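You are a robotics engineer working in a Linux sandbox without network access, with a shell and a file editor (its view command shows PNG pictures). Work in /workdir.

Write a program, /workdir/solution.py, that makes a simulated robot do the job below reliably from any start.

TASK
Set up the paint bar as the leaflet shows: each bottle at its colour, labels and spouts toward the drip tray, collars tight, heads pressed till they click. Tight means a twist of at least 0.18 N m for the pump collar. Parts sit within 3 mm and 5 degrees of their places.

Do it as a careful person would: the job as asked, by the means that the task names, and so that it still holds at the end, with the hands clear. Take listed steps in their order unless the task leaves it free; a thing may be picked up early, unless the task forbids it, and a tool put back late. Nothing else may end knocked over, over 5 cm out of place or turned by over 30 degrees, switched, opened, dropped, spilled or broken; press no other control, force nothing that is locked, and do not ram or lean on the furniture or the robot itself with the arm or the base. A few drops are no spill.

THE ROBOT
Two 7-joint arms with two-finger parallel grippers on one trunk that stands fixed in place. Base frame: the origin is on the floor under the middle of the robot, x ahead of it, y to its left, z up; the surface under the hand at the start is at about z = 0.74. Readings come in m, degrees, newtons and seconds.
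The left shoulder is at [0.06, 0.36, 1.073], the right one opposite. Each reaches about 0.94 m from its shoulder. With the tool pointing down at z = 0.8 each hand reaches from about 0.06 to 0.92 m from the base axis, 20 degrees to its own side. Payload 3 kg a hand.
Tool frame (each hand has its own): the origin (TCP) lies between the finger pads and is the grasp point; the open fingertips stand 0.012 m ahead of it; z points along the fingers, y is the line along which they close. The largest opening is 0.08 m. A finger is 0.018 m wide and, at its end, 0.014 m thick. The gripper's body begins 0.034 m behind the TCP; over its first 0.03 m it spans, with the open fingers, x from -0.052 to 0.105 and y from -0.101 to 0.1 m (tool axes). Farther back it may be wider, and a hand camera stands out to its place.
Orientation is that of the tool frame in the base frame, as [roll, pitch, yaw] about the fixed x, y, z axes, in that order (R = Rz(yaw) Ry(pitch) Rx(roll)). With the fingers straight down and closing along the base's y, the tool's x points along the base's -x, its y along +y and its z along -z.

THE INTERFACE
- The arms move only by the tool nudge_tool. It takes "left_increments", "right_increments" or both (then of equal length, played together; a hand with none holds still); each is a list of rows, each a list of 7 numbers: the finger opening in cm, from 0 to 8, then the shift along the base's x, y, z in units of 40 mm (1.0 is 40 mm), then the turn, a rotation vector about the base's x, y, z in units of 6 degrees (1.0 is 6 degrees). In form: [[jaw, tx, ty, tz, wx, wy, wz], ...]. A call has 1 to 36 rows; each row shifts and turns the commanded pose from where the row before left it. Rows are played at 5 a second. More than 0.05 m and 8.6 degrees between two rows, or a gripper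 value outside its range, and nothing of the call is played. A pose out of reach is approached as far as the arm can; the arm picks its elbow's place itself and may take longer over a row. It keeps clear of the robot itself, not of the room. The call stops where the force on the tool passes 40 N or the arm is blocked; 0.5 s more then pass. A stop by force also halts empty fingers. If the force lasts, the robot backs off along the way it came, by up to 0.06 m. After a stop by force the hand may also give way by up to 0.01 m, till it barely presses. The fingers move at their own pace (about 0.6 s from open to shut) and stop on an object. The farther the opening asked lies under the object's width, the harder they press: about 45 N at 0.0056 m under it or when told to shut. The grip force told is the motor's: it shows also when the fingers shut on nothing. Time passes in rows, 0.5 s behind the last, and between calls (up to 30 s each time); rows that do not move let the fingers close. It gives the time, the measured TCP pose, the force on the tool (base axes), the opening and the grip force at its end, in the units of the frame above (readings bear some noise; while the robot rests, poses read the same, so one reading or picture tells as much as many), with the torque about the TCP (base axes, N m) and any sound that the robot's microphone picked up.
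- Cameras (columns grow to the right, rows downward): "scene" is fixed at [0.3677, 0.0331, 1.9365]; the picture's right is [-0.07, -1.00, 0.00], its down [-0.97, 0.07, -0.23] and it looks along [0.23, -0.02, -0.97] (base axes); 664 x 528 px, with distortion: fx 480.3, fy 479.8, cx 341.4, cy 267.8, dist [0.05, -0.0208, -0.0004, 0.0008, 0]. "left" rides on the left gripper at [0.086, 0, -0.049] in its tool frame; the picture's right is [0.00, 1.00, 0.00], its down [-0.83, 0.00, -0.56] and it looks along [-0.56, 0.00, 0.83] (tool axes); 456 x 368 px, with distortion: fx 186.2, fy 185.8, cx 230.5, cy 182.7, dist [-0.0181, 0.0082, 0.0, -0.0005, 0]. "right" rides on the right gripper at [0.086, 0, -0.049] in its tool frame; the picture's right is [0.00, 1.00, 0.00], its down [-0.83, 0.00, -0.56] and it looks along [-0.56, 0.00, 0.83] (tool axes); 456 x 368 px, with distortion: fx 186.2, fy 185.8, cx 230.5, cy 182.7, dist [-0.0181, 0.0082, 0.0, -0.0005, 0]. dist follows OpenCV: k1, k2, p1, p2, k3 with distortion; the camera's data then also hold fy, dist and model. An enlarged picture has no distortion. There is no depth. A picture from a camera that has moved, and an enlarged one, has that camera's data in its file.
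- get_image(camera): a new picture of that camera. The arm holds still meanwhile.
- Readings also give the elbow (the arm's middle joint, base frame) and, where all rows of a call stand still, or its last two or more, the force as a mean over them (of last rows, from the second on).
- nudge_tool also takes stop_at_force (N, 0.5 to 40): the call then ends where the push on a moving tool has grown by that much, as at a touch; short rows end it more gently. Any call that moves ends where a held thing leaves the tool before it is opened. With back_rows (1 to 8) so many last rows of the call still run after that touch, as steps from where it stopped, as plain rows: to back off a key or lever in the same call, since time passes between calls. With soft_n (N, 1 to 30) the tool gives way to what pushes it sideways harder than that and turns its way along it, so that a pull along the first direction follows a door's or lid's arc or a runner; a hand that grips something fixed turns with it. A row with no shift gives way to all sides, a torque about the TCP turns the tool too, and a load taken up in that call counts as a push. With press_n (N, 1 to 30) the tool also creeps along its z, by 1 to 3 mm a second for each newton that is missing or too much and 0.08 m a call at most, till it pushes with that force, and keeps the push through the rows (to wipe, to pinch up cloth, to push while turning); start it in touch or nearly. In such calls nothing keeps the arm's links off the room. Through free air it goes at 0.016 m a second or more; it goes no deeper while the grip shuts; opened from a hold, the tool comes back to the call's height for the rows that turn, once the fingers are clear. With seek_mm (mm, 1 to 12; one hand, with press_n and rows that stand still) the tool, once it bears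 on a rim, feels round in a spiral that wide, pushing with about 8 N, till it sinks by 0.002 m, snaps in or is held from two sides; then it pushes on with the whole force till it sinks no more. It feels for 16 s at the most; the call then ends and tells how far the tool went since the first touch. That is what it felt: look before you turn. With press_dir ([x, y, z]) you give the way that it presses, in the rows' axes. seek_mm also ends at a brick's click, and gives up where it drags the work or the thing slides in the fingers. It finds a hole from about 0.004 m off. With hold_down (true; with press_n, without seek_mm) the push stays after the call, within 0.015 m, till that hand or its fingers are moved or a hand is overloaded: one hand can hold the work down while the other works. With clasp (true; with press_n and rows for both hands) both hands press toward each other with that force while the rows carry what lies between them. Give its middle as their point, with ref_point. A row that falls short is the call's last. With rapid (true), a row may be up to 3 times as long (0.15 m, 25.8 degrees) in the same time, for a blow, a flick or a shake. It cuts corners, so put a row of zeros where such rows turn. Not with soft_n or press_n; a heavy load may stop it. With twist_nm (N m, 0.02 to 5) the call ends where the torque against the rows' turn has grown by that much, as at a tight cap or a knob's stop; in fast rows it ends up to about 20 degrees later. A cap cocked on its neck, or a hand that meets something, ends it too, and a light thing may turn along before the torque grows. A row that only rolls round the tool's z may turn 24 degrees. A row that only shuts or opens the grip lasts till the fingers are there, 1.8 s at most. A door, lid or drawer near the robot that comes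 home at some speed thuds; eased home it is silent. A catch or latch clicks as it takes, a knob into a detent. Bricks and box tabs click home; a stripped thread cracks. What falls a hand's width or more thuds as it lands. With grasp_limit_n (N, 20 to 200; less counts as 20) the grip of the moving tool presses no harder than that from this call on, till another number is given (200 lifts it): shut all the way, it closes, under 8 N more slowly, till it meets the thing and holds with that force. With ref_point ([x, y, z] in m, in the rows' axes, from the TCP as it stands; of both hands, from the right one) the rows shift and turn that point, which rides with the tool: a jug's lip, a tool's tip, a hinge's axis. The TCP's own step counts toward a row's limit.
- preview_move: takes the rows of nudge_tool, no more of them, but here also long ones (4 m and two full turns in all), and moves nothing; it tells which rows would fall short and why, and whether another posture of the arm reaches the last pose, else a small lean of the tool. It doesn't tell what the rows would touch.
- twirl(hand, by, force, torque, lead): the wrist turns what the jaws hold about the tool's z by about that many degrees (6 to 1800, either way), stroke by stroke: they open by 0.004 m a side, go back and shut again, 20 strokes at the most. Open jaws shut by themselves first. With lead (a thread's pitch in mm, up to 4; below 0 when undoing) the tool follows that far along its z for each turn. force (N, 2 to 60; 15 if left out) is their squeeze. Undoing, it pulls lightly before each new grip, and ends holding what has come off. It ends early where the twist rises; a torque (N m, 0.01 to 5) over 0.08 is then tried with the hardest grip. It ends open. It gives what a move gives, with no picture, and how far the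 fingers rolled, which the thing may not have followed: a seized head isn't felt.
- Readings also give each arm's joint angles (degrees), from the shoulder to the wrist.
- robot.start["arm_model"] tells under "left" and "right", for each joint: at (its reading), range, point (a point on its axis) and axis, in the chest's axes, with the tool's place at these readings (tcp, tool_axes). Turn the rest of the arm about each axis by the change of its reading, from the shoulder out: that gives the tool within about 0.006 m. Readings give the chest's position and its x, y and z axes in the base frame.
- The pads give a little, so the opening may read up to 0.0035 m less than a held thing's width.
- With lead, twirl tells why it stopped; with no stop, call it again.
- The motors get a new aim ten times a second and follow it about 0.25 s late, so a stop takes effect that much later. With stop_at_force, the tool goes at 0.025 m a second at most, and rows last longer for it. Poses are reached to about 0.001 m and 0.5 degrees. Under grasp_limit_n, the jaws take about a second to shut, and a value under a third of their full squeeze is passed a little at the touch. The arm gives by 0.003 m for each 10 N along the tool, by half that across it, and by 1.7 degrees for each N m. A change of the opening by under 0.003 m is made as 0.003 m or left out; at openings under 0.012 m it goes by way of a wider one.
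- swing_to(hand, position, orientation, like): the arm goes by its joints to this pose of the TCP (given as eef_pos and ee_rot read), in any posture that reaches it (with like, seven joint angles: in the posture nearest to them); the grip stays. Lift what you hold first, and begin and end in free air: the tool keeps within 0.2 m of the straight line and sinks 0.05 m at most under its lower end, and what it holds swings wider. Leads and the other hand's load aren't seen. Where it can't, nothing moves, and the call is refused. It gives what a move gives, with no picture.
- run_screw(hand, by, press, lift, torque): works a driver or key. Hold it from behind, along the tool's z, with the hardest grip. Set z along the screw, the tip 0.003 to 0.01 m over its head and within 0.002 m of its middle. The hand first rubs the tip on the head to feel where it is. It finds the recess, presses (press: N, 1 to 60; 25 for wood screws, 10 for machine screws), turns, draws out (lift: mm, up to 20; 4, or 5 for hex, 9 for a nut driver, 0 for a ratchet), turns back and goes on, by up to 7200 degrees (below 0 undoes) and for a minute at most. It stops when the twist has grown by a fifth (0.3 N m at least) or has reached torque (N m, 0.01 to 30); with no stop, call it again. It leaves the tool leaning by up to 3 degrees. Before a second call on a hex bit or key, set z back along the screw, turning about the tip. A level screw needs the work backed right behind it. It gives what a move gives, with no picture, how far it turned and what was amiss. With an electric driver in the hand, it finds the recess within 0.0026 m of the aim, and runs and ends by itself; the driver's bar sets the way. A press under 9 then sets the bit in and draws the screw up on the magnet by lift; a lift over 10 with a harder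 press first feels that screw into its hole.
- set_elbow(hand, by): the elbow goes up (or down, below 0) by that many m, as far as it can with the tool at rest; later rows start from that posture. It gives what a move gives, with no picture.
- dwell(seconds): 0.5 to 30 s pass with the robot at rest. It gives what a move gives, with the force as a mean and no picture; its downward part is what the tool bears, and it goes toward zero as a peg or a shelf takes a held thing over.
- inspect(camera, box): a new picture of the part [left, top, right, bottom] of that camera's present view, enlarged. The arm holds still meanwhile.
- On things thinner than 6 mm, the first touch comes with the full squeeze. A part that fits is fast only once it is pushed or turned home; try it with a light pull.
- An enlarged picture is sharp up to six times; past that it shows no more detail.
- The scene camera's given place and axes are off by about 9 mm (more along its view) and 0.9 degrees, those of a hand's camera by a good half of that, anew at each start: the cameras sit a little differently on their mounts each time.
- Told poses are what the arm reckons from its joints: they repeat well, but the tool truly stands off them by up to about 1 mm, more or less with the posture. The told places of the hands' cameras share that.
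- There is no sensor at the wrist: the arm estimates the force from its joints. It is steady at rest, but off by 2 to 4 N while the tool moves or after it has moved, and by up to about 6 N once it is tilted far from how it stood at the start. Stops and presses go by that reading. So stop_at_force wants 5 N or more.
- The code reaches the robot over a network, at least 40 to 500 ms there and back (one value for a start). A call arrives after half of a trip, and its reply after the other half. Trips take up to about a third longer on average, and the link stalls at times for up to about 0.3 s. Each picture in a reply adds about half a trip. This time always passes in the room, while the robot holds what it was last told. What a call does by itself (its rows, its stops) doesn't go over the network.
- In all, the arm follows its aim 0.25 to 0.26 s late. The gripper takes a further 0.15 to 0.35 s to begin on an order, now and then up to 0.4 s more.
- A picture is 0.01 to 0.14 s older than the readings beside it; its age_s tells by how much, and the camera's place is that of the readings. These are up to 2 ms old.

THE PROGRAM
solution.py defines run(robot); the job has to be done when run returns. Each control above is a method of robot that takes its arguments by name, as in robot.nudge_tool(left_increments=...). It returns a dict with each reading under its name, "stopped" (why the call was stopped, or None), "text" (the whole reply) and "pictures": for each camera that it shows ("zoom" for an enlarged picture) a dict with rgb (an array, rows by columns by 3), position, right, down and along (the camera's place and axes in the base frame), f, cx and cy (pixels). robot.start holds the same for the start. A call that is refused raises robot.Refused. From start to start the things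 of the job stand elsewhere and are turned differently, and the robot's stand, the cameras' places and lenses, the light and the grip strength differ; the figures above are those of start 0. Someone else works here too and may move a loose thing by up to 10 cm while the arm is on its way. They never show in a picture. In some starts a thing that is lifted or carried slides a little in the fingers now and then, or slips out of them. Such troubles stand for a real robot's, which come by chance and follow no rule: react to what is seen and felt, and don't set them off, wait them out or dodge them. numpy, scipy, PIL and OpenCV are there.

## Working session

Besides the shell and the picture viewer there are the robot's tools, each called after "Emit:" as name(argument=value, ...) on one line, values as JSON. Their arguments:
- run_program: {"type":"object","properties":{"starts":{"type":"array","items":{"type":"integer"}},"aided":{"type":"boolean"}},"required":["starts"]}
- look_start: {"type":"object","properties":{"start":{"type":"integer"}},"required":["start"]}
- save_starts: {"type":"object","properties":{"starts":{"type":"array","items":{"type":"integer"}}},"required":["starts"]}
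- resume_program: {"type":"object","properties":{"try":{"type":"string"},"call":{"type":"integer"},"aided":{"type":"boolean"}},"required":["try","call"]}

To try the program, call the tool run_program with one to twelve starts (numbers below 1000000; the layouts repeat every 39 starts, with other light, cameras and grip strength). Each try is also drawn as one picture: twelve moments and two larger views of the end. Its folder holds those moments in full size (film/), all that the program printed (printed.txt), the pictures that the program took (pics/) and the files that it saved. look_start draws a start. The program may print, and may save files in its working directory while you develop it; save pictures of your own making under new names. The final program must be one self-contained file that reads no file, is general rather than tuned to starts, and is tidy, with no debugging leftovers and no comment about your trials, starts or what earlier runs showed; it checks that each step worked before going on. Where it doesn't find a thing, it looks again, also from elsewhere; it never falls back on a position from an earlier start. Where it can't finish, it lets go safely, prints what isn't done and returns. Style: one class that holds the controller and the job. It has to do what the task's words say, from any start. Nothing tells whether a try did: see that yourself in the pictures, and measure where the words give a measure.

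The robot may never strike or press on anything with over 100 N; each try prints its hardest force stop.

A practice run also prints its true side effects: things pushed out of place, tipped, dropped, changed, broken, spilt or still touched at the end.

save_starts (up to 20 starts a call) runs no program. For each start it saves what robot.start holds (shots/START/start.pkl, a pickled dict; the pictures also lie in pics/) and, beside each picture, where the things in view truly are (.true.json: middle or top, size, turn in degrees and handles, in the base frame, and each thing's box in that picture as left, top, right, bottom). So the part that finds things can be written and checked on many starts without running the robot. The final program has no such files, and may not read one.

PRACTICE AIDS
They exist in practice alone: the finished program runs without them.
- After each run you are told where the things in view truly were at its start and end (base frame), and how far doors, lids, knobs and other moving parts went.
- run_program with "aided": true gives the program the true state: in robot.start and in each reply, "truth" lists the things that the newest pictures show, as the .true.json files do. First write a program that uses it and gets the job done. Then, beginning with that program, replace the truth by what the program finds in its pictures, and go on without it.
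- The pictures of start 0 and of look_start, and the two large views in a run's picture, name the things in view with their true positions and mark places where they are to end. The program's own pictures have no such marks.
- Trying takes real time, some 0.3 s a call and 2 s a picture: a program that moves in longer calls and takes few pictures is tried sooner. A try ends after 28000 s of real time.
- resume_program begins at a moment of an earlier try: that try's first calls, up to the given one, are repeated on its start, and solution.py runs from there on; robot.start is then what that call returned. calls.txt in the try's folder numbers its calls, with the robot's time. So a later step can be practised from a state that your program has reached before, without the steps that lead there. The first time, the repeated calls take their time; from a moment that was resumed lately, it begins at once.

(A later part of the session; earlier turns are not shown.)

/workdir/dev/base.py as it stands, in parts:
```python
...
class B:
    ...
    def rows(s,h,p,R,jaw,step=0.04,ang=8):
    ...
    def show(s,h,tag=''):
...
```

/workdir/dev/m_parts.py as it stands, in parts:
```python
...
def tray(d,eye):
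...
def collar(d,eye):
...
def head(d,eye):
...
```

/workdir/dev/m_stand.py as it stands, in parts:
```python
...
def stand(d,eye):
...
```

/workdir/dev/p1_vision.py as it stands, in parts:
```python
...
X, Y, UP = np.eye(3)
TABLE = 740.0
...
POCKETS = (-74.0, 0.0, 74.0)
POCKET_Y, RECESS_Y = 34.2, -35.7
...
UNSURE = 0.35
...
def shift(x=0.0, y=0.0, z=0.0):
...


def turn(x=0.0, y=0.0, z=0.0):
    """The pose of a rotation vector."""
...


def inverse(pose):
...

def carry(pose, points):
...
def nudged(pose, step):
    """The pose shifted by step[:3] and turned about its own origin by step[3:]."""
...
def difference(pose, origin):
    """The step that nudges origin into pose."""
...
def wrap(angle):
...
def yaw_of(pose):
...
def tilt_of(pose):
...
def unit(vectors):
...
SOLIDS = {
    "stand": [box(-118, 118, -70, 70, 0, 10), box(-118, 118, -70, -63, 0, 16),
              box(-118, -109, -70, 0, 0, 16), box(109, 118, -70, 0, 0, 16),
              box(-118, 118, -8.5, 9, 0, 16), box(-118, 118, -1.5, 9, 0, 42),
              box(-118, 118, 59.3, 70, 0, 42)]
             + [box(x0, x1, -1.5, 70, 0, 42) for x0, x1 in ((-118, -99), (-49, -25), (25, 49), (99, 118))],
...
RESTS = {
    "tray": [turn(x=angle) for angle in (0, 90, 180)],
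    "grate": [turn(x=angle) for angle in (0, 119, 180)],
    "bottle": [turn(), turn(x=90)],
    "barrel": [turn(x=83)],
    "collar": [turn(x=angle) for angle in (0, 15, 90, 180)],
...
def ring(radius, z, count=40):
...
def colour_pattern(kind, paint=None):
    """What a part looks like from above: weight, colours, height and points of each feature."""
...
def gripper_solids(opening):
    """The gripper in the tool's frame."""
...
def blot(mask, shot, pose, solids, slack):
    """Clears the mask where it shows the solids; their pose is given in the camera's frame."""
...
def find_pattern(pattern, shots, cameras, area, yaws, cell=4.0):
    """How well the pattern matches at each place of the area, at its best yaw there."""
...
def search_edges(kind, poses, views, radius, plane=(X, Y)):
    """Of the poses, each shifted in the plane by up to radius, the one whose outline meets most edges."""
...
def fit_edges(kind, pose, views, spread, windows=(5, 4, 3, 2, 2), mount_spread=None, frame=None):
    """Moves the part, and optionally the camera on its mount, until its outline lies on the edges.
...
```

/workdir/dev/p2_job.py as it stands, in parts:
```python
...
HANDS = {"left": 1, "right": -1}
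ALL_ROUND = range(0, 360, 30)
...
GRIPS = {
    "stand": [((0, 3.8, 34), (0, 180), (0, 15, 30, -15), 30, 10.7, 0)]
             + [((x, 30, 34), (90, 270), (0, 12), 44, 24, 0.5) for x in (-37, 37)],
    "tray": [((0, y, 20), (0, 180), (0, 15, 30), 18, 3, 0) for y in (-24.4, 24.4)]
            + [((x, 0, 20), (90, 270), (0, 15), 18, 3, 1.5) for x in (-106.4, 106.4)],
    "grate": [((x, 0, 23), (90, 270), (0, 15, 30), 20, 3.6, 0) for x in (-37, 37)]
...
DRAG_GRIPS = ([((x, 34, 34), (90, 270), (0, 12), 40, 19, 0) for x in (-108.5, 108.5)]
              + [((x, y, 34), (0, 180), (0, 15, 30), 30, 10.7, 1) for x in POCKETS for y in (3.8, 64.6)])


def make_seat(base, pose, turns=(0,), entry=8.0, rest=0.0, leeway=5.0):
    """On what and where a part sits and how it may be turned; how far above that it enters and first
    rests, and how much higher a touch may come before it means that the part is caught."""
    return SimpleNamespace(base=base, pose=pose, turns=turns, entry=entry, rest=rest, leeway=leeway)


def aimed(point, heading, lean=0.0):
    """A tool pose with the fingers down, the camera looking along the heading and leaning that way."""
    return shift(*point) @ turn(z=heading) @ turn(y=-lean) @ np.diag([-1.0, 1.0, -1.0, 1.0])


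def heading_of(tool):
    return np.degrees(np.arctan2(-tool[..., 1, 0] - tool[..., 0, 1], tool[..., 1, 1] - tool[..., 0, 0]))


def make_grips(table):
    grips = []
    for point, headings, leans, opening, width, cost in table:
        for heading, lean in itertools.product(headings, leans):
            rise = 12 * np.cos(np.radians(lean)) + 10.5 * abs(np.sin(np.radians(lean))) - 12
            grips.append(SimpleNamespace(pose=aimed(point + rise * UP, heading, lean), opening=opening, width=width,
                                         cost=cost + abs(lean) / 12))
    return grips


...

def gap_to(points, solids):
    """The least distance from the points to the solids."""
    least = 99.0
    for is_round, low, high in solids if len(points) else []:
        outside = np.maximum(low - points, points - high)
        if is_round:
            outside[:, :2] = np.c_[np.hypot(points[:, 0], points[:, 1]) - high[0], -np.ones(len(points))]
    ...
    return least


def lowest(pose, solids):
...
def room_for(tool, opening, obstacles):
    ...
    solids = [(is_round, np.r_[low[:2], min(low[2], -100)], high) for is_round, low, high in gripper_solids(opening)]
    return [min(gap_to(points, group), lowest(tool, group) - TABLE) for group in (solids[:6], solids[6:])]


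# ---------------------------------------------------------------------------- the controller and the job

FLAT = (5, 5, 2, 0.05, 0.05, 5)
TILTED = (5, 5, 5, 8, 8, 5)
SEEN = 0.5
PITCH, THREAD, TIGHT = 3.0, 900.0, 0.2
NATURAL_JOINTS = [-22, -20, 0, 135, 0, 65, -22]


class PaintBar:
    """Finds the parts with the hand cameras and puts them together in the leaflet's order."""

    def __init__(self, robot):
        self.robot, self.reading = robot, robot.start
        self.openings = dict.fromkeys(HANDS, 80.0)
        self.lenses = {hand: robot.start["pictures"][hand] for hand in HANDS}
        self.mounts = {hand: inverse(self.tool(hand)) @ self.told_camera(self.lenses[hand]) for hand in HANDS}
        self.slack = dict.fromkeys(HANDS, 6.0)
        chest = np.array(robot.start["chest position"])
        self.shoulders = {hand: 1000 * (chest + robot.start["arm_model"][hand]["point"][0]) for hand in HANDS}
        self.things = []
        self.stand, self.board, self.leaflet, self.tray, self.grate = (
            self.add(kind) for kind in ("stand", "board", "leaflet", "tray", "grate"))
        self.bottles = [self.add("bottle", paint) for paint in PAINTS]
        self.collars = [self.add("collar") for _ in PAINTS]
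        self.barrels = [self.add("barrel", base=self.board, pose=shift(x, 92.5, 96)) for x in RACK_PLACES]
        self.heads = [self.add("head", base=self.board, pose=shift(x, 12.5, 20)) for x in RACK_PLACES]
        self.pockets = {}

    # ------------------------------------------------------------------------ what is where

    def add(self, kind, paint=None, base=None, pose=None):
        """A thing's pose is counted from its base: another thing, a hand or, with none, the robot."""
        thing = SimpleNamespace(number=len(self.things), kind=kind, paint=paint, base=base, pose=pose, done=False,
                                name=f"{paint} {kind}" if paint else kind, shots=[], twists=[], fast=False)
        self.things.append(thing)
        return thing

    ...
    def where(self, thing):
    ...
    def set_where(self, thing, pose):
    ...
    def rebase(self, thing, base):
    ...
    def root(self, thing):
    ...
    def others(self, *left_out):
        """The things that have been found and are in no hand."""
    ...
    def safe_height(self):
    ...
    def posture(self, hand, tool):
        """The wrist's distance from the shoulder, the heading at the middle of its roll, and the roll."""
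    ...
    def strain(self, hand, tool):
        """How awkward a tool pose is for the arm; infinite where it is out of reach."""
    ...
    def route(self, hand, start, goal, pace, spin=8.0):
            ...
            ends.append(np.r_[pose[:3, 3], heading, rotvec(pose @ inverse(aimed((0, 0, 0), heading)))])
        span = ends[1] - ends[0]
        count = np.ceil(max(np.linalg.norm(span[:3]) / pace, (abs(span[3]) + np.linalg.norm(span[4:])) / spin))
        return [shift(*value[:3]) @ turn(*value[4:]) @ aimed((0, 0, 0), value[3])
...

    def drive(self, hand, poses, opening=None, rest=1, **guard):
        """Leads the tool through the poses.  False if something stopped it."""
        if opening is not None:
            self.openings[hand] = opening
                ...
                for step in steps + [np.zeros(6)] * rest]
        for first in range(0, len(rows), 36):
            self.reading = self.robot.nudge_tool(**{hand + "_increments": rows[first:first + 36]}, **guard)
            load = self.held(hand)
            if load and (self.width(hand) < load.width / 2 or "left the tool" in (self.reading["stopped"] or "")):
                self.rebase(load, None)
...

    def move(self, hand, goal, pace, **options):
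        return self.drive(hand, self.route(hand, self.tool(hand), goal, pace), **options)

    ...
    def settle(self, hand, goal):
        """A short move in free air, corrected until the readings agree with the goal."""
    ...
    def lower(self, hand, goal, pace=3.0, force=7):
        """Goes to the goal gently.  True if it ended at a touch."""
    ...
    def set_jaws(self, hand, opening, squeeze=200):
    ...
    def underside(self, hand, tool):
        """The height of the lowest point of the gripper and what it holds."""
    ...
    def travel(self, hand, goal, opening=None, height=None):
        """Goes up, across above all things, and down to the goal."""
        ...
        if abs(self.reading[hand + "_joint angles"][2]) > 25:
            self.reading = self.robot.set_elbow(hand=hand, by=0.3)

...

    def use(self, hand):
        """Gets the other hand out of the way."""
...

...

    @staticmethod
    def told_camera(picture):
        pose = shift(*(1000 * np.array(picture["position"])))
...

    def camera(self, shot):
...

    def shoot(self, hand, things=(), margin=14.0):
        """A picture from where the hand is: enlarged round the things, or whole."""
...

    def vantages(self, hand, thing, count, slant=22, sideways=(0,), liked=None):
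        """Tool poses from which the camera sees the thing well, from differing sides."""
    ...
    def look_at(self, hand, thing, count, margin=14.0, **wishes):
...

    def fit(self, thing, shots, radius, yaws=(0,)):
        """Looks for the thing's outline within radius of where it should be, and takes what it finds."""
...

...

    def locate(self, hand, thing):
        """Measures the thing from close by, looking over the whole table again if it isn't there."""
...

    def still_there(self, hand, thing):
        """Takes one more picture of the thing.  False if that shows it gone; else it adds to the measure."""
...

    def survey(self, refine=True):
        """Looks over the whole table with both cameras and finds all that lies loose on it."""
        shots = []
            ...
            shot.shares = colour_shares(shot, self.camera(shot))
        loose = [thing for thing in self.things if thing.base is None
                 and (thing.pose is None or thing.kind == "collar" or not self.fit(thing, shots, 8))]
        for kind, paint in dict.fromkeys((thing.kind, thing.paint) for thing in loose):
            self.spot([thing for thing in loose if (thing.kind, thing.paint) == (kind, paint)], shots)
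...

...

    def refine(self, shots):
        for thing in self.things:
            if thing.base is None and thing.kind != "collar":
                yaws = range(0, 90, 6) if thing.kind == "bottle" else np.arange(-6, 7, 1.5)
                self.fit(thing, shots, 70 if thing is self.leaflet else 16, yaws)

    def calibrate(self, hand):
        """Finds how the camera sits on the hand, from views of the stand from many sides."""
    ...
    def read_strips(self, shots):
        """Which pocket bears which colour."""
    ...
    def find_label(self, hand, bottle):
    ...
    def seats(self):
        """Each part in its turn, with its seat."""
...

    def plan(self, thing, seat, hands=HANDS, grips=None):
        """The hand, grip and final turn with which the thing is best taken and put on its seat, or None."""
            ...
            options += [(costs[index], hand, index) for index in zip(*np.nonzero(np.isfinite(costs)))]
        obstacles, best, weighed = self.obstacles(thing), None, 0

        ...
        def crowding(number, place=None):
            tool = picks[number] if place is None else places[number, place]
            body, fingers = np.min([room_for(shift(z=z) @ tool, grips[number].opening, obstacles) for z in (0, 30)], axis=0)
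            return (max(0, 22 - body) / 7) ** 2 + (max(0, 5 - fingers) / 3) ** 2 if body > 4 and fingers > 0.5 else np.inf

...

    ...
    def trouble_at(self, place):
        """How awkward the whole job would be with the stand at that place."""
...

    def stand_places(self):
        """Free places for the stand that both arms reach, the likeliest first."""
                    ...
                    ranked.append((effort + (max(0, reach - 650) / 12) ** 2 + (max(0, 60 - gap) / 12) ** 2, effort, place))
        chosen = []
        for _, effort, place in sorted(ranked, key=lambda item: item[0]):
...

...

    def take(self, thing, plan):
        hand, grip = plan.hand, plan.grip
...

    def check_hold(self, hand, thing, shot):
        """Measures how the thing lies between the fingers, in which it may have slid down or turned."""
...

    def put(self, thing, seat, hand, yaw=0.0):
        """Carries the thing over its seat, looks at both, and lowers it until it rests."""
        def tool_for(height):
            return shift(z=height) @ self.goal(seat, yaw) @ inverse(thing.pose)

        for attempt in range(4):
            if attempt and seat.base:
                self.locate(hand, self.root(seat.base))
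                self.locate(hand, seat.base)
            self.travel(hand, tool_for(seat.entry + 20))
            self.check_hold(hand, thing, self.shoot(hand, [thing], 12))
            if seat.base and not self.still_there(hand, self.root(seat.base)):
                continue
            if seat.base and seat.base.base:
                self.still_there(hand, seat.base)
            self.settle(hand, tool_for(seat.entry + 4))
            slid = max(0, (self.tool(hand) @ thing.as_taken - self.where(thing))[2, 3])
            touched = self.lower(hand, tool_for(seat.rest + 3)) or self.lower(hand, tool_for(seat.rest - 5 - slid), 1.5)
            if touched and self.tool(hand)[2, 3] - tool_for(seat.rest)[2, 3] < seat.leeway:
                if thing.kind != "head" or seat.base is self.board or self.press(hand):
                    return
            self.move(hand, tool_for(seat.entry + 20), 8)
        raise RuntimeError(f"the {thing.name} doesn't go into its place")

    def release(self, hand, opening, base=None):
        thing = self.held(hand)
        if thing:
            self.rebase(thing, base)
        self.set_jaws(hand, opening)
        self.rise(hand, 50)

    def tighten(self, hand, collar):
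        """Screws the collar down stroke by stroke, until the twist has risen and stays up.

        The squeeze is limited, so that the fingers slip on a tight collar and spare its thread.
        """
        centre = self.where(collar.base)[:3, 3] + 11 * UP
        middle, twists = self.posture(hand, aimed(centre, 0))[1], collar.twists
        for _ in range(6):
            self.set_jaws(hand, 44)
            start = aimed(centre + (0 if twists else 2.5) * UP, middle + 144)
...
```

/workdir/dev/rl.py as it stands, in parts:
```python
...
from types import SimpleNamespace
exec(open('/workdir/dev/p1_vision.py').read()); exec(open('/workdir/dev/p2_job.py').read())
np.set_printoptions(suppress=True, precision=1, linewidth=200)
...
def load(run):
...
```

```bash
cd /workdir; python3 - <<'E'
p='/workdir/dev/p2_job.py'; s=open(p).read()
def rep(a,b):
    global s
    assert s.count(a)==1,(s.count(a),a); s=s.replace(a,b)
def between(a,b,new):
    global s
    assert s.count(a)==1,(s.count(a),a); i=s.index(a); j=s.index(b,i) if b else len(s); s=s[:i]+new+s[j:]

rep('''for x in POCKETS for y in (3.8, 64.6)])

''','''for x in POCKETS for y in (3.8, 64.6)])

# Where a fallen part is pinched, the lines along which the fingers may close, and the width held.
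RADIAL = [turn(z=angle)[:3, 0] for angle in range(0, 180, 30)]
PINCHES = {
    "tray": [((x, 0, 8), [Y], 52) for x in (-75, 75)] + [((x, y, 8), [UP], 16) for x in (-75, 75) for y in (-18, 18)],
    "grate": [((x, 0, 4.5), [Y], 42) for x in (-75, 75)] + [((x, y, 4.5), [UP], 9) for x in (-75, 75) for y in (-16, 16)],
    "bottle": [((0, 0, 44), [X, Y], 48)],
    "barrel": [((0, 0, -16), RADIAL, 17)],
    "collar": [((0, 0, 8), RADIAL, 35), ((0, 0, 8.5), [UP], 17)],
    "head": [((0, 0, 6), RADIAL, 15), ((0, -42, 20), [X, UP], 8)],
}
APPROACH = [shift(0, -30, -70), shift(0, 30, -70), shift(z=-30), np.eye(4)]
PECKS = [(0, 0, 0)] * 2 + [*ring(1.7, 0, 6)[0][0]] + [*ring(3.2, 0, 12)[0][0]]

''')
between('def make_grips(table):','def gap_to(','''def sampled(solids):
    """Points on the solids' edges and flat ends."""
    points = []
    for is_round, low, high in solids:
        if is_round:
            points += [ring(radius, z, 12)[0][0] for radius in (high[0], high[0] / 2) for z in (low[2], high[2])]
            continue
        for gaps in ((6, 999, 999), (999, 6, 999), (999, 999, 12), (18, 18, 999)):
            ticks = [np.linspace(a, b, int((b - a) / gap) + 2) for a, b, gap in zip(low, high, gaps)]
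            points.append(np.array(list(itertools.product(*ticks))))
    return np.vstack(points)


@functools.lru_cache
def surface(kind):
    return sampled(SOLIDS[kind])


def middle_of(kind):
    return np.average([(low + high) / 2 for _, low, high in SOLIDS[kind]], 0,
                      [np.prod(high - low) for _, low, high in SOLIDS[kind]])


def extent_of(kind):
    return np.linalg.norm(surface(kind) - middle_of(kind), axis=1).max()


def resting(kind, attitude, place):
    """The pose of a part that rests in that attitude with its middle above the place."""
    foot = np.r_[carry(attitude, middle_of(kind))[:2], carry(attitude, surface(kind))[:, 2].min()]
    return shift(*(place - foot)) @ attitude


''')
rep('''    return [min(gap_to(points, group), lowest(tool, group) - TABLE) for group in (solids[:6], solids[6:])]
''','''    return [min(gap_to(points, group), lowest(tool, group) - TABLE) for group in (solids[:6], solids[6:])]


def make_grips(kind, table=None):
    grips = []
    for point, headings, leans, opening, width, cost in table or GRIPS[kind]:
        for heading, lean in itertools.product(headings, leans):
            rise = 12 * np.cos(np.radians(lean)) + 10.5 * abs(np.sin(np.radians(lean))) - 12
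            grips.append(SimpleNamespace(pose=aimed(point + rise * UP, heading, lean), opening=opening, width=width,
                                         cost=cost + abs(lean) / 12))
    return [grip for grip in grips if gap_to(carry(inverse(grip.pose), surface(kind)), gripper_solids(0)[:6]) > 2]


def make_pinches(kind, pose):
    """Grips from above on a part that lies anyhow."""
    pinches = []
    for point, axes, width in PINCHES[kind]:
        for axis, side, lean, back in itertools.product(axes, (-1, 1), range(-36, 37, 18), (0, 4, 8)):
            closing, tool = side * pose[:3, :3] @ axis, np.eye(4)
            down = unit(closing * closing[2] - UP)
            tool[:3] = np.c_[np.cross(closing, down), closing, down, carry(pose, point) - back * down]
            held = inverse(pose) @ tool @ turn(y=lean)
            if abs(closing[2]) < 0.55 and gap_to(carry(inverse(held), surface(kind)), gripper_solids(width + 4)) > 1:
                pinches.append(SimpleNamespace(pose=held, opening=min(80, width + 22), width=width,
                                               cost=abs(lean) / 18 + 6 * abs(closing[2]) + back / 6))
    return sorted(pinches, key=lambda pinch: pinch.cost)


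def grips_beside(pinch, grips):
    """The grips that one hand can reach while the other holds the pinch; less liked where room is tight."""
    points = carry(pinch.pose, sampled(gripper_solids(pinch.width) + gripper_solids(pinch.opening)[6:]))
    gaps = [min(gap_to(carry(inverse(grip.pose @ stage), points), gripper_solids(grip.opening)) for stage in APPROACH)
            for grip in grips]
    return [SimpleNamespace(**{**vars(grip), "cost": grip.cost + (max(0, 20 - gap) / 6) ** 2})
            for grip, gap in zip(grips, gaps) if gap > 4]
''')
between('FLAT = (','class PaintBar','''FLAT = (5, 5, 2, 0.05, 0.05, 5)
FREE = (5, 5, 4, 8, 8, 8)
SEEN, RECOGNISED = 0.5, 0.62
PITCH, THREAD, TIGHT = 3.0, 900.0, 0.2
NATURAL_JOINTS = [-22, -20, 0, 135, 0, 65, -22]
PARKING = {hand: aimed((470, 530 * side, TABLE + 380), 0) for hand, side in HANDS.items()}


''')
rep('''        self.pockets = {}

''','''        self.pockets = {}
        self.clicked = False

''')
between('        thing = SimpleNamespace(number=','        self.things.append','''        thing = SimpleNamespace(number=len(self.things), kind=kind, paint=paint, base=base, pose=pose,
                                name=f"{paint} {kind}" if paint else kind, seat=None, origin=None, shots=[], twists=[],
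                                lost=False, fell=False, fast=False, done=False)
''')
rep('''        span = ends[1] - ends[0]
''','''        if abs(ends[1][3] - ends[0][3]) > 330:
            ends[1][3] = ends[0][3] + wrap(ends[1][3] - ends[0][3])
        span = ends[1] - ends[0]
''')
between('    def drive(self','        if opening is not None','''    def heed(self, hand, reply):
        """Takes in the reply to a move.  False if something stopped the hand."""
        self.reading, load = reply, self.held(hand)
        self.clicked |= "snap" in reply["text"] or "click" in reply["text"]
        if load and (self.width(hand) < load.width / 2 or "left the tool" in (reply["stopped"] or "")):
            self.rebase(load, None)
            load.lost = load.fell = True
            raise RuntimeError(f"the {load.name} has slipped out of the fingers")
        return not reply["stopped"]

    def drive(self, hand, poses, opening=None, rest=1, **guard):
        """Leads the tool through the poses.  False if something stopped it."""
''')
between('        for first in range(0, len(rows), 36):','    def move(self','''        return all(self.heed(hand, self.robot.nudge_tool(**{hand + "_increments": rows[first:first + 36]}, **guard))
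                   for first in range(0, len(rows), 36))

    def swing(self, hand, goal):
        """Goes to the goal by the joints, in the most natural posture."""
        angles = Rotation.from_matrix(goal[:3, :3]).as_euler("xyz", degrees=True)
        if not self.heed(hand, self.robot.swing_to(hand=hand, position=(goal[:3, 3] / 1000).tolist(),
                                                   orientation=angles.tolist(), like=NATURAL_JOINTS)):
            raise RuntimeError("the arm was stopped in its swing")

''')
between('            self.reading = self.robot.set_elbow','    def use(self','''            self.heed(hand, self.robot.set_elbow(hand=hand, by=0.3))

    def park(self, hand):
        if np.linalg.norm(self.tool(hand)[:3, 3] - PARKING[hand][:3, 3]) > 20:
            self.travel(hand, PARKING[hand])
        if abs(self.reading[hand + "_joint angles"][2]) > 25:
            self.swing(hand, PARKING[hand])

    def nearest_hand(self, thing):
        return min(HANDS, key=lambda hand: np.linalg.norm(self.where(thing)[:3, 3] - self.shoulders[hand]))

''')
between('        load = self.held(hand)\n        shot.load','    def vantages','''        shot.loads = [(load, self.where(load)) for load in map(self.held, HANDS) if load]
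        shot.grippers = [(self.tool(other), gripper_solids(self.width(other))) for other in HANDS
                         if other != hand and self.held(other)]
        return shot

    def views(self, thing, shots):
        """Each shot with its camera and the solids that may hide the thing in it."""
        near = [(other, self.where(other)) for other in self.others(thing, self.leaflet)
                if np.linalg.norm(self.where(other)[:2, 3] - self.where(thing)[:2, 3]) < 280]
        return [(shot, self.camera(shot),
                 shot.grippers + [(pose, SOLIDS[other.kind]) for other, pose in near + shot.loads if other is not thing])
                for shot in shots]

''')
between('    def fit(self','    def locate(self','''    def rests(self, thing, views, radius):
        """For each way in which a loose part may lie near its place, the pose that meets most edges."""
        middle = carry(self.where(thing), middle_of(thing.kind))
        heights = {TABLE}
        for other in self.others(thing, self.leaflet):
            below = carry(inverse(self.where(other)), middle)[:2]
            heights |= {round(self.where(other)[2, 3] + high[2]) for _, low, high in SOLIDS[other.kind]
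                        if np.all((low[:2] - 20 < below) & (below < high[:2] + 20)) and min((high - low)[:2]) > 40}
        yaws = np.arange(0, 360, 300 / extent_of(thing.kind))
        return [search_edges(thing.kind, [resting(thing.kind, turn(z=yaw) @ attitude, (*middle[:2], z))
                                          for yaw in yaws for z in heights], views, radius)
                for attitude in RESTS[thing.kind]]

    def fit(self, thing, shots, radius, yaws=(0,), needed=SEEN):
        """Looks for the thing's outline within radius of where it should be, and takes what it finds."""
        views, pose = self.views(thing, shots), self.where(thing)
        anyhow = thing.base is None and (thing.fell or thing.kind == "collar")
        spread, windows, plane = FLAT, (5, 4, 3, 2, 2), (X, Y)
        if anyhow or thing.base in tuple(HANDS):
            spread, windows, plane = FREE, (8, 6) + windows, shots[-1].tool[:3, :2].T
        elif thing.base is None:
            spread, pose = (5, 5, 0.3, 0.05, 0.05, 5), shift(z=TABLE - pose[2, 3]) @ pose
        elif thing.kind in ("barrel", "head"):
            spread = (5, 5, 2 if thing.kind == "head" and thing.base is not self.board else 0.4, 1, 1, 5)
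        starts = [pose]
        if thing.base and thing.kind in ("tray", "grate") and spread is FLAT:
            level, high = self.goal(thing.seat, min(thing.seat.turns, key=lambda yaw: self.turned(thing, yaw))), thing.seat.entry
            spread = (1.5, 1.5, 0.3, 0.1, 0.1, 0.7)
            starts = [level @ shift(2 * end, 0, abs(end) * high / 2) @ turn(y=-0.27 * end * high) for end in (0, -1, 1)]
        elif radius and anyhow:
            starts = self.rests(thing, views, radius)
        elif radius:
            starts.append(search_edges(thing.kind, [nudged(pose, (0, 0, 0, 0, 0, yaw)) for yaw in yaws], views, radius, plane))
        found = max((fit_edges(thing.kind, start, views, spread, windows) for start in starts), key=lambda found: found.share)
        if found.share < needed or found.weakest < UNSURE + 0.05:
            return False
        self.set_where(thing, found.pose)
        thing.shots = shots
        return True

    def measure(self, hand, thing, radius=12, **wishes):
        yaws = (0,) if thing.kind in ("barrel", "collar") else np.arange(-6, 7, 1.5)
        return self.fit(thing, self.look_at(hand, thing, 2, **wishes), radius, yaws)

''')
between('        for kind, paint in dict.fromkeys(','    def refine(self','''        for sort in dict.fromkeys((thing.kind, thing.paint) for thing in loose):
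            alike = [thing for thing in loose if (thing.kind, thing.paint) == sort]
            for thing, pose in zip(alike, self.spots(alike[0], shots, 0.35)):
                thing.pose = pose
        for thing in loose:
            if thing.pose is None:
                raise RuntimeError(f"the {thing.name} is nowhere to be seen")
        if refine:
            self.refine(shots)
        return shots

    def spots(self, thing, shots, least, near=None):
        """Upright poses at the best matches of the thing's colours; near is where it is likeliest."""
        yaws = {"tray": range(0, 180, 4), "grate": range(0, 180, 4), "stand": range(0, 360, 6), "board": range(0, 360, 6),
                "leaflet": range(0, 360, 6)}.get(thing.kind, (0,))
        score, places, best_yaws = find_pattern(colour_pattern(thing.kind, thing.paint), shots,
                                                list(map(self.camera, shots)), ((240, 1020), (-640, 680)), yaws)
        if near is not None:
            score *= 0.5 + 0.5 * np.exp(-np.linalg.norm(places - near[:2], axis=2) / 250)
        while score.max() > least:
            peak = np.unravel_index(score.argmax(), score.shape)
            yield shift(*places[peak], TABLE) @ turn(z=best_yaws[peak])
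            score[np.linalg.norm(places - places[peak], axis=2) < max(32, 0.6 * extent_of(thing.kind))] = -1

    def hunt(self, thing):
        """Finds a part that has fallen or been moved: on a seat close by, else wherever its colours show."""
        last, kept = self.where(thing), (thing.base, thing.pose)
        thing.base = thing.pose = None
        try:
            shots = self.survey(without=thing)
            for seat in (thing.origin, thing.seat) if thing.kind in ("barrel", "collar", "head") else ():
                if seat and seat.base and np.linalg.norm((self.goal(seat) - last)[:2, 3]) < 30:
                    thing.base, thing.pose = seat.base, shift(z=seat.rest) @ seat.pose
                    if self.measure(self.nearest_hand(thing), thing):
                        return
            for shot in shots:
                clear = np.ones(shot.free.shape, np.uint8)
                for other in self.others(thing, self.stand, self.board, self.tray, self.grate):
                    blot(clear, shot, inverse(self.camera(shot)) @ self.where(other), SOLIDS[other.kind], 3)
                shot.shares = {name: share * clear for name, share in shot.shares.items()}
            thing.base, thing.fell, extent = None, True, extent_of(thing.kind)
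            for spot in [*itertools.islice(self.spots(thing, shots, 0.12, last[:3, 3]), 5), last]:
                thing.pose = resting(thing.kind, RESTS[thing.kind][-1], (*spot[:2, 3], TABLE))
                close = self.look_at(self.nearest_hand(thing), thing, 3, 15 + 0.6 * extent, slant=28)
                if self.fit(thing, close, 18 + extent / 8, needed=RECOGNISED):
                    return
            raise RuntimeError(f"the {thing.name} can't be found")
        except RuntimeError:
            thing.base, thing.pose = kept
            raise

''')
rep('''    def survey(self, refine=True):
''','''    def survey(self, refine=True, without=None):
''')
rep('''        loose = [thing for thing in self.things if thing.base is None
''','''        loose = [thing for thing in self.things if thing.base is None and thing is not without
''')
rep('''            if thing.base is None and thing.kind != "collar":
''','''            if thing.base is None and thing.pose is not None and thing.kind != "collar":
''')
between('    def plan(self','        obstacles, best, weighed','''    def turned(self, thing, yaw):
        """By how much the thing is turned from its goal."""
        return abs(wrap(yaw_of(self.where(thing)) - yaw_of(self.goal(thing.seat, yaw))))

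    def plan(self, thing, seat, hands=HANDS, grips=None, handed=False):
        """The hand, grip and final turn with which the thing is best taken and put on its seat, or None.

        A thing that is handed over needn't be reached where it lies.
        """
        grips = grips or make_grips(thing.kind)
        holds = np.array([grip.pose for grip in grips])
        goals = np.array([shift(z=seat.rest) @ self.goal(seat, yaw) for yaw in seat.turns])
        picks, places = self.where(thing) @ holds, goals[None] @ holds[:, None]
        options = []
        for hand in hands:
            costs = np.maximum(self.strain(hand, places), self.strain(hand, shift(z=seat.entry - seat.rest + 20) @ places))
            costs += np.array([grip.cost for grip in grips])[:, None]
            if not handed:
                costs += np.maximum(self.strain(hand, picks), self.strain(hand, shift(z=self.lift_for(thing)) @ picks))[:, None]
                costs += np.abs(self.posture(hand, picks)[2][:, None] - self.posture(hand, places)[2]) / 200
            options += [(costs[index], hand, index) for index in zip(*np.nonzero(np.isfinite(costs)))]
''')
rep('''            tool = picks[number] if place is None else places[number, place]
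''','''            if handed and place is None:
                return 0.0
            tool = picks[number] if place is None else places[number, place]
''')
rep('''    @staticmethod
    def lift_for''','''    def plan_pass(self, thing, seat):
        """The plans of the hand that pinches a fallen thing and of the hand that takes it from there."""
        lying, grips, best = make_seat(None, self.where(thing)), make_grips(thing.kind), (np.inf, None, None)
        firsts = [self.plan(thing, lying, [hand], [pinch]) for pinch in make_pinches(thing.kind, lying.pose) for hand in HANDS]
        for number, first in enumerate(sorted(filter(None, firsts), key=lambda plan: plan.cost)):
            if first.cost > best[0] or (best[1] and number > 40):
                break
            beside = grips_beside(first.grip, grips)
            second = beside and self.plan(thing, seat, [hand for hand in HANDS if hand != first.hand], beside, handed=True)
            if second and first.cost + second.cost < best[0]:
                best = first.cost + second.cost, first, second
        return best[1:]

    @staticmethod
    def lift_for''')
between('    def stand_places(self):','        chosen = []','''    def stand_gaps(self, places):
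        """How far the stand would stay from all other things at each of the places."""
        obstacles = np.unique(np.rint(self.obstacles(self.stand)[:, :2] / 6) * 6, axis=0)
        gaps = (np.maximum(np.abs((obstacles - place[:2, 3]) @ place[:2, :2]) - (118, 70), 0) for place in places)
        return [np.sqrt((gap ** 2).sum(1).min()) for gap in gaps]

    def stand_places(self):
        """Free places for the stand that both arms reach, the likeliest first."""
        start, tools = self.where(self.stand), np.array([aimed((x, POCKET_Y, 190), 0) for x in POCKETS])
        places = [shift(x, y, TABLE) @ turn(z=yaw_of(start) + yaw)
                  for x, y, yaw in itertools.product(range(440, 781, 20), range(-200, 201, 20), range(-90, 91, 15))]
        ranked = []
        for place, gap in zip(places, self.stand_gaps(places)):
            reach, step = max(self.posture(hand, place @ tools)[0].max() for hand in HANDS), difference(place, start)
            if reach < 700 and gap > 12:
                effort = np.linalg.norm(step[:2]) / 60 + abs(step[5]) / 25
                ranked.append((effort + (max(0, reach - 650) / 12) ** 2 + (max(0, 60 - gap) / 12) ** 2, effort, place))
''')
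between('    def take(self','    def check_hold','''    def close_on(self, thing, plan, offset):
        """Goes in to the grip from that offset and shuts the fingers."""
        hand, grip = plan.hand, plan.grip
        target = self.where(thing) @ grip.pose
        self.settle(hand, shift(*offset) @ target)
        if self.lower(hand, target, 5) and (self.tool(hand) - target)[:3, 3] @ unit(offset) > 2:
            raise RuntimeError(f"the fingers met something on their way to the {thing.name}")
        self.settle(hand, target)
        self.set_jaws(hand, 0)
        if not max(grip.width - 4, 0.8) < self.width(hand) < grip.width + 2.5:
            raise RuntimeError(f"the fingers missed the {thing.name}")
        self.rebase(thing, hand)
        thing.width, thing.as_taken = self.width(hand), thing.pose

    def take(self, thing, plan):
        target = self.where(thing) @ plan.grip.pose
        up = unit(UP - target[:3, 1] * target[2, 1])
        clear = carry(self.where(thing), surface(thing.kind))[:, 2].max() - target[2, 3] + 18
        self.travel(plan.hand, shift(*((clear + 25) * up)) @ target, opening=plan.grip.opening)
        if not self.still_there(plan.hand, thing):
            raise RuntimeError(f"the {thing.name} has moved")
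        base, pose = thing.base, thing.pose
        self.close_on(thing, plan, clear * up)
        thing.origin = make_seat(base, pose, entry=self.lift_for(thing) - 20)

    def meet(self, thing, first, second):
        """Brings the hand that holds the thing and the hand that is to take it face to face."""
        giving, taking = first.grip.pose[:3, 2], second.grip.pose[:3, 2]
        facing = np.eye(4)
        facing[:3, :3] = Rotation.align_vectors([-HANDS[first.hand] * Y, -UP],
                                                [giving - taking, giving + taking - 0.05 * first.grip.pose[:3, 0]],
                                                [100, 1])[0].as_matrix()
        for pitch in (-20, 15, -50, 45):
            pose = shift(520, 0, TABLE + 370) @ turn(y=pitch) @ facing
            goals = {first.hand: pose @ first.grip.pose, second.hand: pose @ second.grip.pose @ shift(z=-70)}
            try:
                for hand, goal in goals.items():
                    self.swing(hand, shift(y=130 * HANDS[hand]) @ goal)
            except self.robot.Refused:
                continue
            for hand, goal in goals.items():
                self.move(hand, goal, 25)
            return
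        raise RuntimeError("the hands can't meet")

    def pass_over(self, thing, first, second):
        """Passes a pinched thing to the other hand, which takes it in its usual grip."""
        taker = second.hand
        for hand in HANDS:
            self.park(hand)
        self.set_jaws(taker, second.grip.opening)
        try:
            self.meet(thing, first, second)
            shots = []
            for stage in APPROACH[:2]:
                self.move(taker, self.where(thing) @ second.grip.pose @ stage, 15)
                shots.append(self.shoot(taker, [thing], 16))
            if not self.fit(thing, shots, 8):
                raise RuntimeError(f"the {thing.name} can't be made out in the other hand")
            tool = self.where(thing) @ second.grip.pose
            self.move(taker, tool @ shift(z=-45), 10)
            self.close_on(thing, second, -30 * tool[:3, 2])
            thing.origin = None
        finally:
            for hand in sorted(HANDS, key=lambda hand: self.held(hand) is not None):
                if self.held(hand) is None:
                    self.set_jaws(hand, min(80, self.width(hand) + 16))
                    self.move(hand, self.tool(hand) @ shift(z=-70), 10)
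                self.move(hand, shift(y=90 * HANDS[hand]) @ self.tool(hand), 25)
                self.swing(hand, PARKING[hand])

''')
between('    def put(self',None,'''    def put(self, thing, seat, hand, yaw=0.0):
        """Carries the thing over its seat, looks at both, and lowers it until it rests."""
        def tool_for(height):
            return shift(z=height) @ self.goal(seat, yaw) @ inverse(thing.pose)

        for attempt in range(4):
            if attempt and seat.base:
                self.locate(hand, self.root(seat.base))
                self.locate(hand, seat.base)
            self.travel(hand, tool_for(seat.entry + 20))
            self.check_hold(hand, thing, self.shoot(hand, [thing], 12))
            if seat.base and not self.still_there(hand, self.root(seat.base)):
                continue
            if seat.base and seat.base.base:
                self.still_there(hand, seat.base)
            self.settle(hand, tool_for(seat.entry + 4))
            if thing.kind == "head" and seat.base:
                arrived = self.slip_on(hand, tool_for(seat.entry), 20 if seat is thing.seat else 8)
            else:
                arrived = self.sink(hand, thing, seat, tool_for(seat.rest))
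            if arrived:
                return self.rebase(thing, seat.base)
            self.move(hand, tool_for(seat.entry + 20), 8)
        raise RuntimeError(f"the {thing.name} doesn't go into its place")

    def sink(self, hand, thing, seat, goal):
        """Lowers the thing until it touches; the tray is rubbed off the rim of its recess.  True if it is in."""
        slid = max(0, (self.tool(hand) @ thing.as_taken - self.where(thing))[2, 3])
        bottom = shift(z=-5 - slid) @ goal
        touched = self.lower(hand, shift(z=3) @ goal) or self.lower(hand, bottom, 1.5)
        if touched and seat is self.tray.seat:
            here, axes = shift(z=-3) @ self.tool(hand), self.where(thing)[:3, :2]
            rubs = [(0, 0), (3, 0), (-3, 0), (0, 0), (0, 2), (0, -2), (0, 0)]
            self.drive(hand, [shift(*(axes @ rub)) @ here for rub in rubs for _ in range(2)] + [shift(z=3) @ here])
        return touched and self.tool(hand)[2, 3] - goal[2, 3] < seat.leeway

    def slip_on(self, hand, entry, force):
        """Tries spots round the stem until the head sinks onto it, and presses it on.  True if it is on."""
        for offset in PECKS:
            self.settle(hand, shift(*offset) @ shift(z=4) @ entry)
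            self.lower(hand, shift(*offset) @ shift(z=-6) @ entry, 1.5)
            if not self.press(hand, 8):
                return False
            if self.tool(hand)[2, 3] < entry[2, 3] - 3.2:
                return self.press(hand, force)
            self.move(hand, shift(z=9) @ self.tool(hand), 5)
        return False

    def press(self, hand, force):
        """Presses straight down until it clicks or pushes with that force.  False if it meets nothing."""
        floor = self.tool(hand)[2, 3] - 18
        for _ in range(24):
            if self.clicked or self.reading[hand + "_wrist_force"][2] > force:
                return True
            if self.tool(hand)[2, 3] < floor:
                break
            if not self.drive(hand, [shift(z=-2) @ self.tool(hand)]):
                return True
        return False

    def release(self, hand, opening):
        self.set_jaws(hand, opening)
        self.rise(hand, 50)

    def bring(self, thing, seat, hand):
        """Takes the thing, with the help of the other hand if it lies badly, and leaves it on its seat."""
        plan = first = self.plan(thing, seat, [hand])
        if plan is None and thing.fell:
            first, plan = self.plan_pass(thing, seat)
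        if plan is None:
            raise RuntimeError(f"there is no way to take the {thing.name} to its place")
        if first.hand != hand:
            self.locate(first.hand, thing)
        self.use(first.hand)
        self.take(thing, first)
        self.rise(first.hand, self.lift_for(thing), 6)
        if first is not plan:
            self.pass_over(thing, first, plan)
            self.locate(plan.hand, seat.base)
        self.clicked = False
        self.put(thing, seat, plan.hand, plan.yaw)
        thing.fast, thing.twists = thing.kind == "head" and self.clicked, []
        self.release(plan.hand, plan.grip.opening)
        return plan.hand

    def turn_head(self, hand, head):
        """Turns a head that is on its stem until its spout points at the tray."""
        plan = self.plan(head, head.seat, [hand])
        if plan is None:
            raise RuntimeError("there is no way to turn the head")
        self.take(head, plan)
        angle = wrap(yaw_of(self.goal(head.seat)) - yaw_of(self.where(head)))
        turns = [nudged(self.where(head), (0, 0, 0, 0, 0, step)) for step in np.linspace(0, angle, 2 + int(abs(angle) / 4))]
        head.origin = None
        self.drive(hand, [pose @ inverse(head.pose) for pose in turns])
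        self.rebase(head, head.seat.base)
        self.release(hand, plan.grip.opening)

    def upright_hand(self, hand, point):
        """This hand if it can stand straight above the point, else the other."""
        def reaches(hand):
            return np.isfinite(self.strain(hand, aimed(point, self.posture(hand, aimed(point, 0))[1])))

        return hand if reaches(hand) else max(HANDS, key=reaches)

    def press_home(self, hand, head):
        """Presses on the head's cap with the shut fingers until it clicks."""
        point = self.where(head)[:3, 3] + 50 * UP
        hand = self.upright_hand(hand, point)
        start = aimed(point, self.posture(hand, aimed(point, 0))[1])
        self.use(hand)
        self.travel(hand, shift(z=8) @ start, opening=0)
        self.settle(hand, start)
        self.clicked = False
        self.lower(hand, shift(z=-22) @ start, 2)
        self.press(hand, 36)
        head.fast = self.clicked
        self.rise(hand, 60)

    def tighten(self, hand, collar):
        """Screws the collar down stroke by stroke, until the twist has risen and stays up.

        The squeeze is limited, so that the fingers slip on a tight collar and spare its thread.
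        """
        centre, twists = self.where(collar.base)[:3, 3] + 11 * UP, collar.twists
        middle = self.posture(hand, aimed(centre, 0))[1]
        for _ in range(6):
            to_go = PITCH * max(0, THREAD - 24 * len(twists)) / 360
            start = aimed(centre + to_go * UP, middle + 144)
            self.travel(hand, shift(z=30) @ start, opening=48)
            self.settle(hand, shift(z=20) @ start)
            self.move(hand, start, 5)
            self.settle(hand, start)
            self.set_jaws(hand, 0, squeeze=35)
            if abs(self.width(hand) - 34) > 3:
                raise RuntimeError("the collar isn't between the fingers")
            for angle in range(24, 289, 24):
                if not self.move(hand, shift(z=-min(to_go, PITCH * angle / 360)) @ start @ turn(z=angle), 5):
                    raise RuntimeError("the hand was stopped while turning the collar")
                twists.append(self.reading[hand + "_ft_torque"][2])
                collar.fast = 24 * len(twists) > THREAD + 60 and np.mean(twists[-4:]) - np.median(twists[:30]) > TIGHT
                if collar.fast:
                    self.drive(hand, [self.tool(hand) @ turn(z=-3)])
                    return self.release(hand, 48)
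            self.set_jaws(hand, 48)
        raise RuntimeError("the collar doesn't get tight")

    def sits(self, thing):
        """Whether the thing was last seen where it is to end."""
        miss = difference(self.where(thing), self.goal(thing.seat))
        return (np.linalg.norm(miss[:2]) < 2.5 and abs(miss[2]) < 2 and tilt_of(self.where(thing)) < 3
                and (thing.seat.turns == ALL_ROUND or min(self.turned(thing, yaw) for yaw in thing.seat.turns) < 3.5))

    def check_seat(self, hand, thing):
        pose, front = self.where(thing), yaw_of(self.where(self.stand)) + 90
        self.set_where(thing, shift(*(self.goal(thing.seat) - pose)[:3, 3]) @ pose)
        seen = self.measure(hand, thing, 4, **({"liked": front, "slant": 35} if thing.kind == "bottle" else {"slant": 26}))
        if seen and thing.kind == "bottle":
            self.find_label(hand, thing)
        if not (seen and self.sits(thing)):
            raise RuntimeError(f"the {thing.name} doesn't sit right")

    def install(self, thing):
        """Brings the thing from wherever it is to its seat, makes it fast and checks it."""
        seat = thing.seat
        if thing.lost:
            self.hunt(thing)
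        plan = self.plan(thing, seat)
        hand = plan.hand if plan else self.nearest_hand(thing)
        self.locate(hand, seat.base)
        thing.lost = not (self.measure(hand, thing) or self.measure(hand, thing, 16, slant=32))
        if thing.lost:
            raise RuntimeError(f"the {thing.name} isn't where it was")
        if thing.kind == "bottle":
            self.find_label(hand, thing)
        fastened, miss = thing.kind in ("collar", "head"), difference(self.where(thing), self.goal(seat))
        if self.sits(thing) and (thing.fast or not fastened):
            return self.rebase(thing, seat.base)
        if not (fastened and np.linalg.norm(miss[:2]) < 6 and -4 < miss[2] < seat.rest + 4):
            hand = self.bring(thing, seat, hand)
        elif thing.kind == "head" and self.turned(thing, 0) > 2.5:
            self.turn_head(hand, thing)
        if thing.kind == "collar":
            self.tighten(hand, thing)
        elif thing.kind == "head" and not thing.fast:
            self.press_home(hand, thing)
        self.check_seat(hand, thing)

    def set_down(self, hand, thing):
        """Puts a held thing back where it came from, or else lowers it onto a free spot of the table."""
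        try:
            if thing.origin:
                return self.put(thing, thing.origin, hand)
        except RuntimeError as trouble:
            print(trouble)
        if self.held(hand):
            obstacles = self.obstacles()[:, :2]
            place = max(itertools.product(range(380, 621, 30), range(0, 401 * HANDS[hand], 40 * HANDS[hand])),
                        key=lambda place: np.linalg.norm(obstacles - place, axis=1).min())
            tool = self.tool(hand)
            goal = shift(*(place - tool[:2, 3]), TABLE - self.underside(hand, tool)) @ tool
            self.travel(hand, shift(z=25) @ goal)
            self.lower(hand, shift(z=-4) @ goal)
            self.rebase(thing, None)
            thing.lost = thing.fell = True

    def let_go(self):
        """Leaves both hands empty and clear."""
        for hand in HANDS:
            thing = self.held(hand)
            if thing:
                self.set_down(hand, thing)
            if thing or self.underside(hand, self.tool(hand)) < self.safe_height() - 10:
                self.release(hand, min(80, max(self.openings[hand], self.width(hand) + 14)))

    def persist(self, step, *arguments):
        """Does a step; after a mishap it lets go and begins the step again.  False if it never works."""
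        for _ in range(7):
            try:
                self.let_go()
                step(*arguments)
                return True
            except (RuntimeError, self.robot.Refused) as trouble:
                print(trouble)
        return False

    # ------------------------------------------------------------------------ the job

    def shift_stand(self, place, lift, grips=None):
        plan = self.plan(self.stand, make_seat(None, place), grips=grips)
        if plan is None:
            raise RuntimeError("the stand is out of reach")
        hand = plan.hand
        self.locate(hand, self.stand)
        self.take(self.stand, plan)
        goal = place @ inverse(self.stand.pose)
        if lift:
            self.rise(hand, lift, 3)
            self.travel(hand, shift(z=lift) @ goal, height=TABLE + lift)
            self.lower(hand, shift(z=-1) @ goal, 2, 14)
        else:
            self.move(hand, goal, 8)
        self.rebase(self.stand, None)
        self.release(hand, plan.grip.opening)

    def drag_stand(self):
        """Pulls a stand that can't be taken by its middle toward the robot, as far as the way is free."""
        start = self.where(self.stand)
        steps = sorted(itertools.product(range(-180, 0, 20), range(-100, 101, 20)),
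                       key=lambda step: np.linalg.norm(start[:2, 3] + step - (560, 0)))
        for x, y in steps:
            if min(self.stand_gaps([shift(x * part, y * part) @ start for part in np.linspace(0.2, 1, 5)])) > 12:
                return self.shift_stand(shift(x, y) @ start, 0, make_grips("stand", DRAG_GRIPS))
        raise RuntimeError("the stand can't be brought nearer")

    def set_up(self):
        """Finds everything, and brings the stand to where both arms can work on it."""
        shots = self.survey(refine=False)
        for hand in HANDS:
            close = self.calibrate(hand)
        self.read_strips(close)
        self.refine(shots)
        for thing, seat in self.seats():
            thing.seat = seat
        options = [(self.trouble_at(place) + effort + 6, place) for effort, place in self.stand_places()]
        place = min(options + [(self.trouble_at(self.stand.pose), None)], key=lambda option: option[0])[1]
        if place is not None:
            if self.plan(self.stand, make_seat(None, place)) is None:
                self.drag_stand()
            self.shift_stand(place, 12)
            for hand in HANDS:
                self.calibrate(hand)

    def withdraw(self):
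        for hand in HANDS:
            self.park(hand)

    def run(self):
        parts = [self.tray, self.grate] + self.bottles + self.barrels + self.collars + self.heads
        if self.persist(self.set_up):
            for thing in parts + self.heads[:2]:
                thing.done = self.persist(self.install, thing)
                if not thing.done:
                    break
        self.persist(self.withdraw)
        undone = [thing.name for thing in parts if not thing.done]
        print("Not in place: " + ", ".join(undone) if undone else "The paint bar is set up.")


def run(robot):
    PaintBar(robot).run()
''')
open(p,'w').write(s)
E
grep -n "fell\|lost" dev/p2_job.py | head -30
```

```text
181:                                lost=False, fell=False, fast=False, done=False)
264:            load.lost = load.fell = True
456:        anyhow = thing.base is None and (thing.fell or thing.kind == "collar")
557:            thing.base, thing.fell, extent = None, True, extent_of(thing.kind)
900:        if plan is None and thing.fell:
998:        if thing.lost:
1003:        thing.lost = not (self.measure(hand, thing) or self.measure(hand, thing, 16, slant=32))
1004:        if thing.lost:
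1037:            thing.lost = thing.fell = True
```

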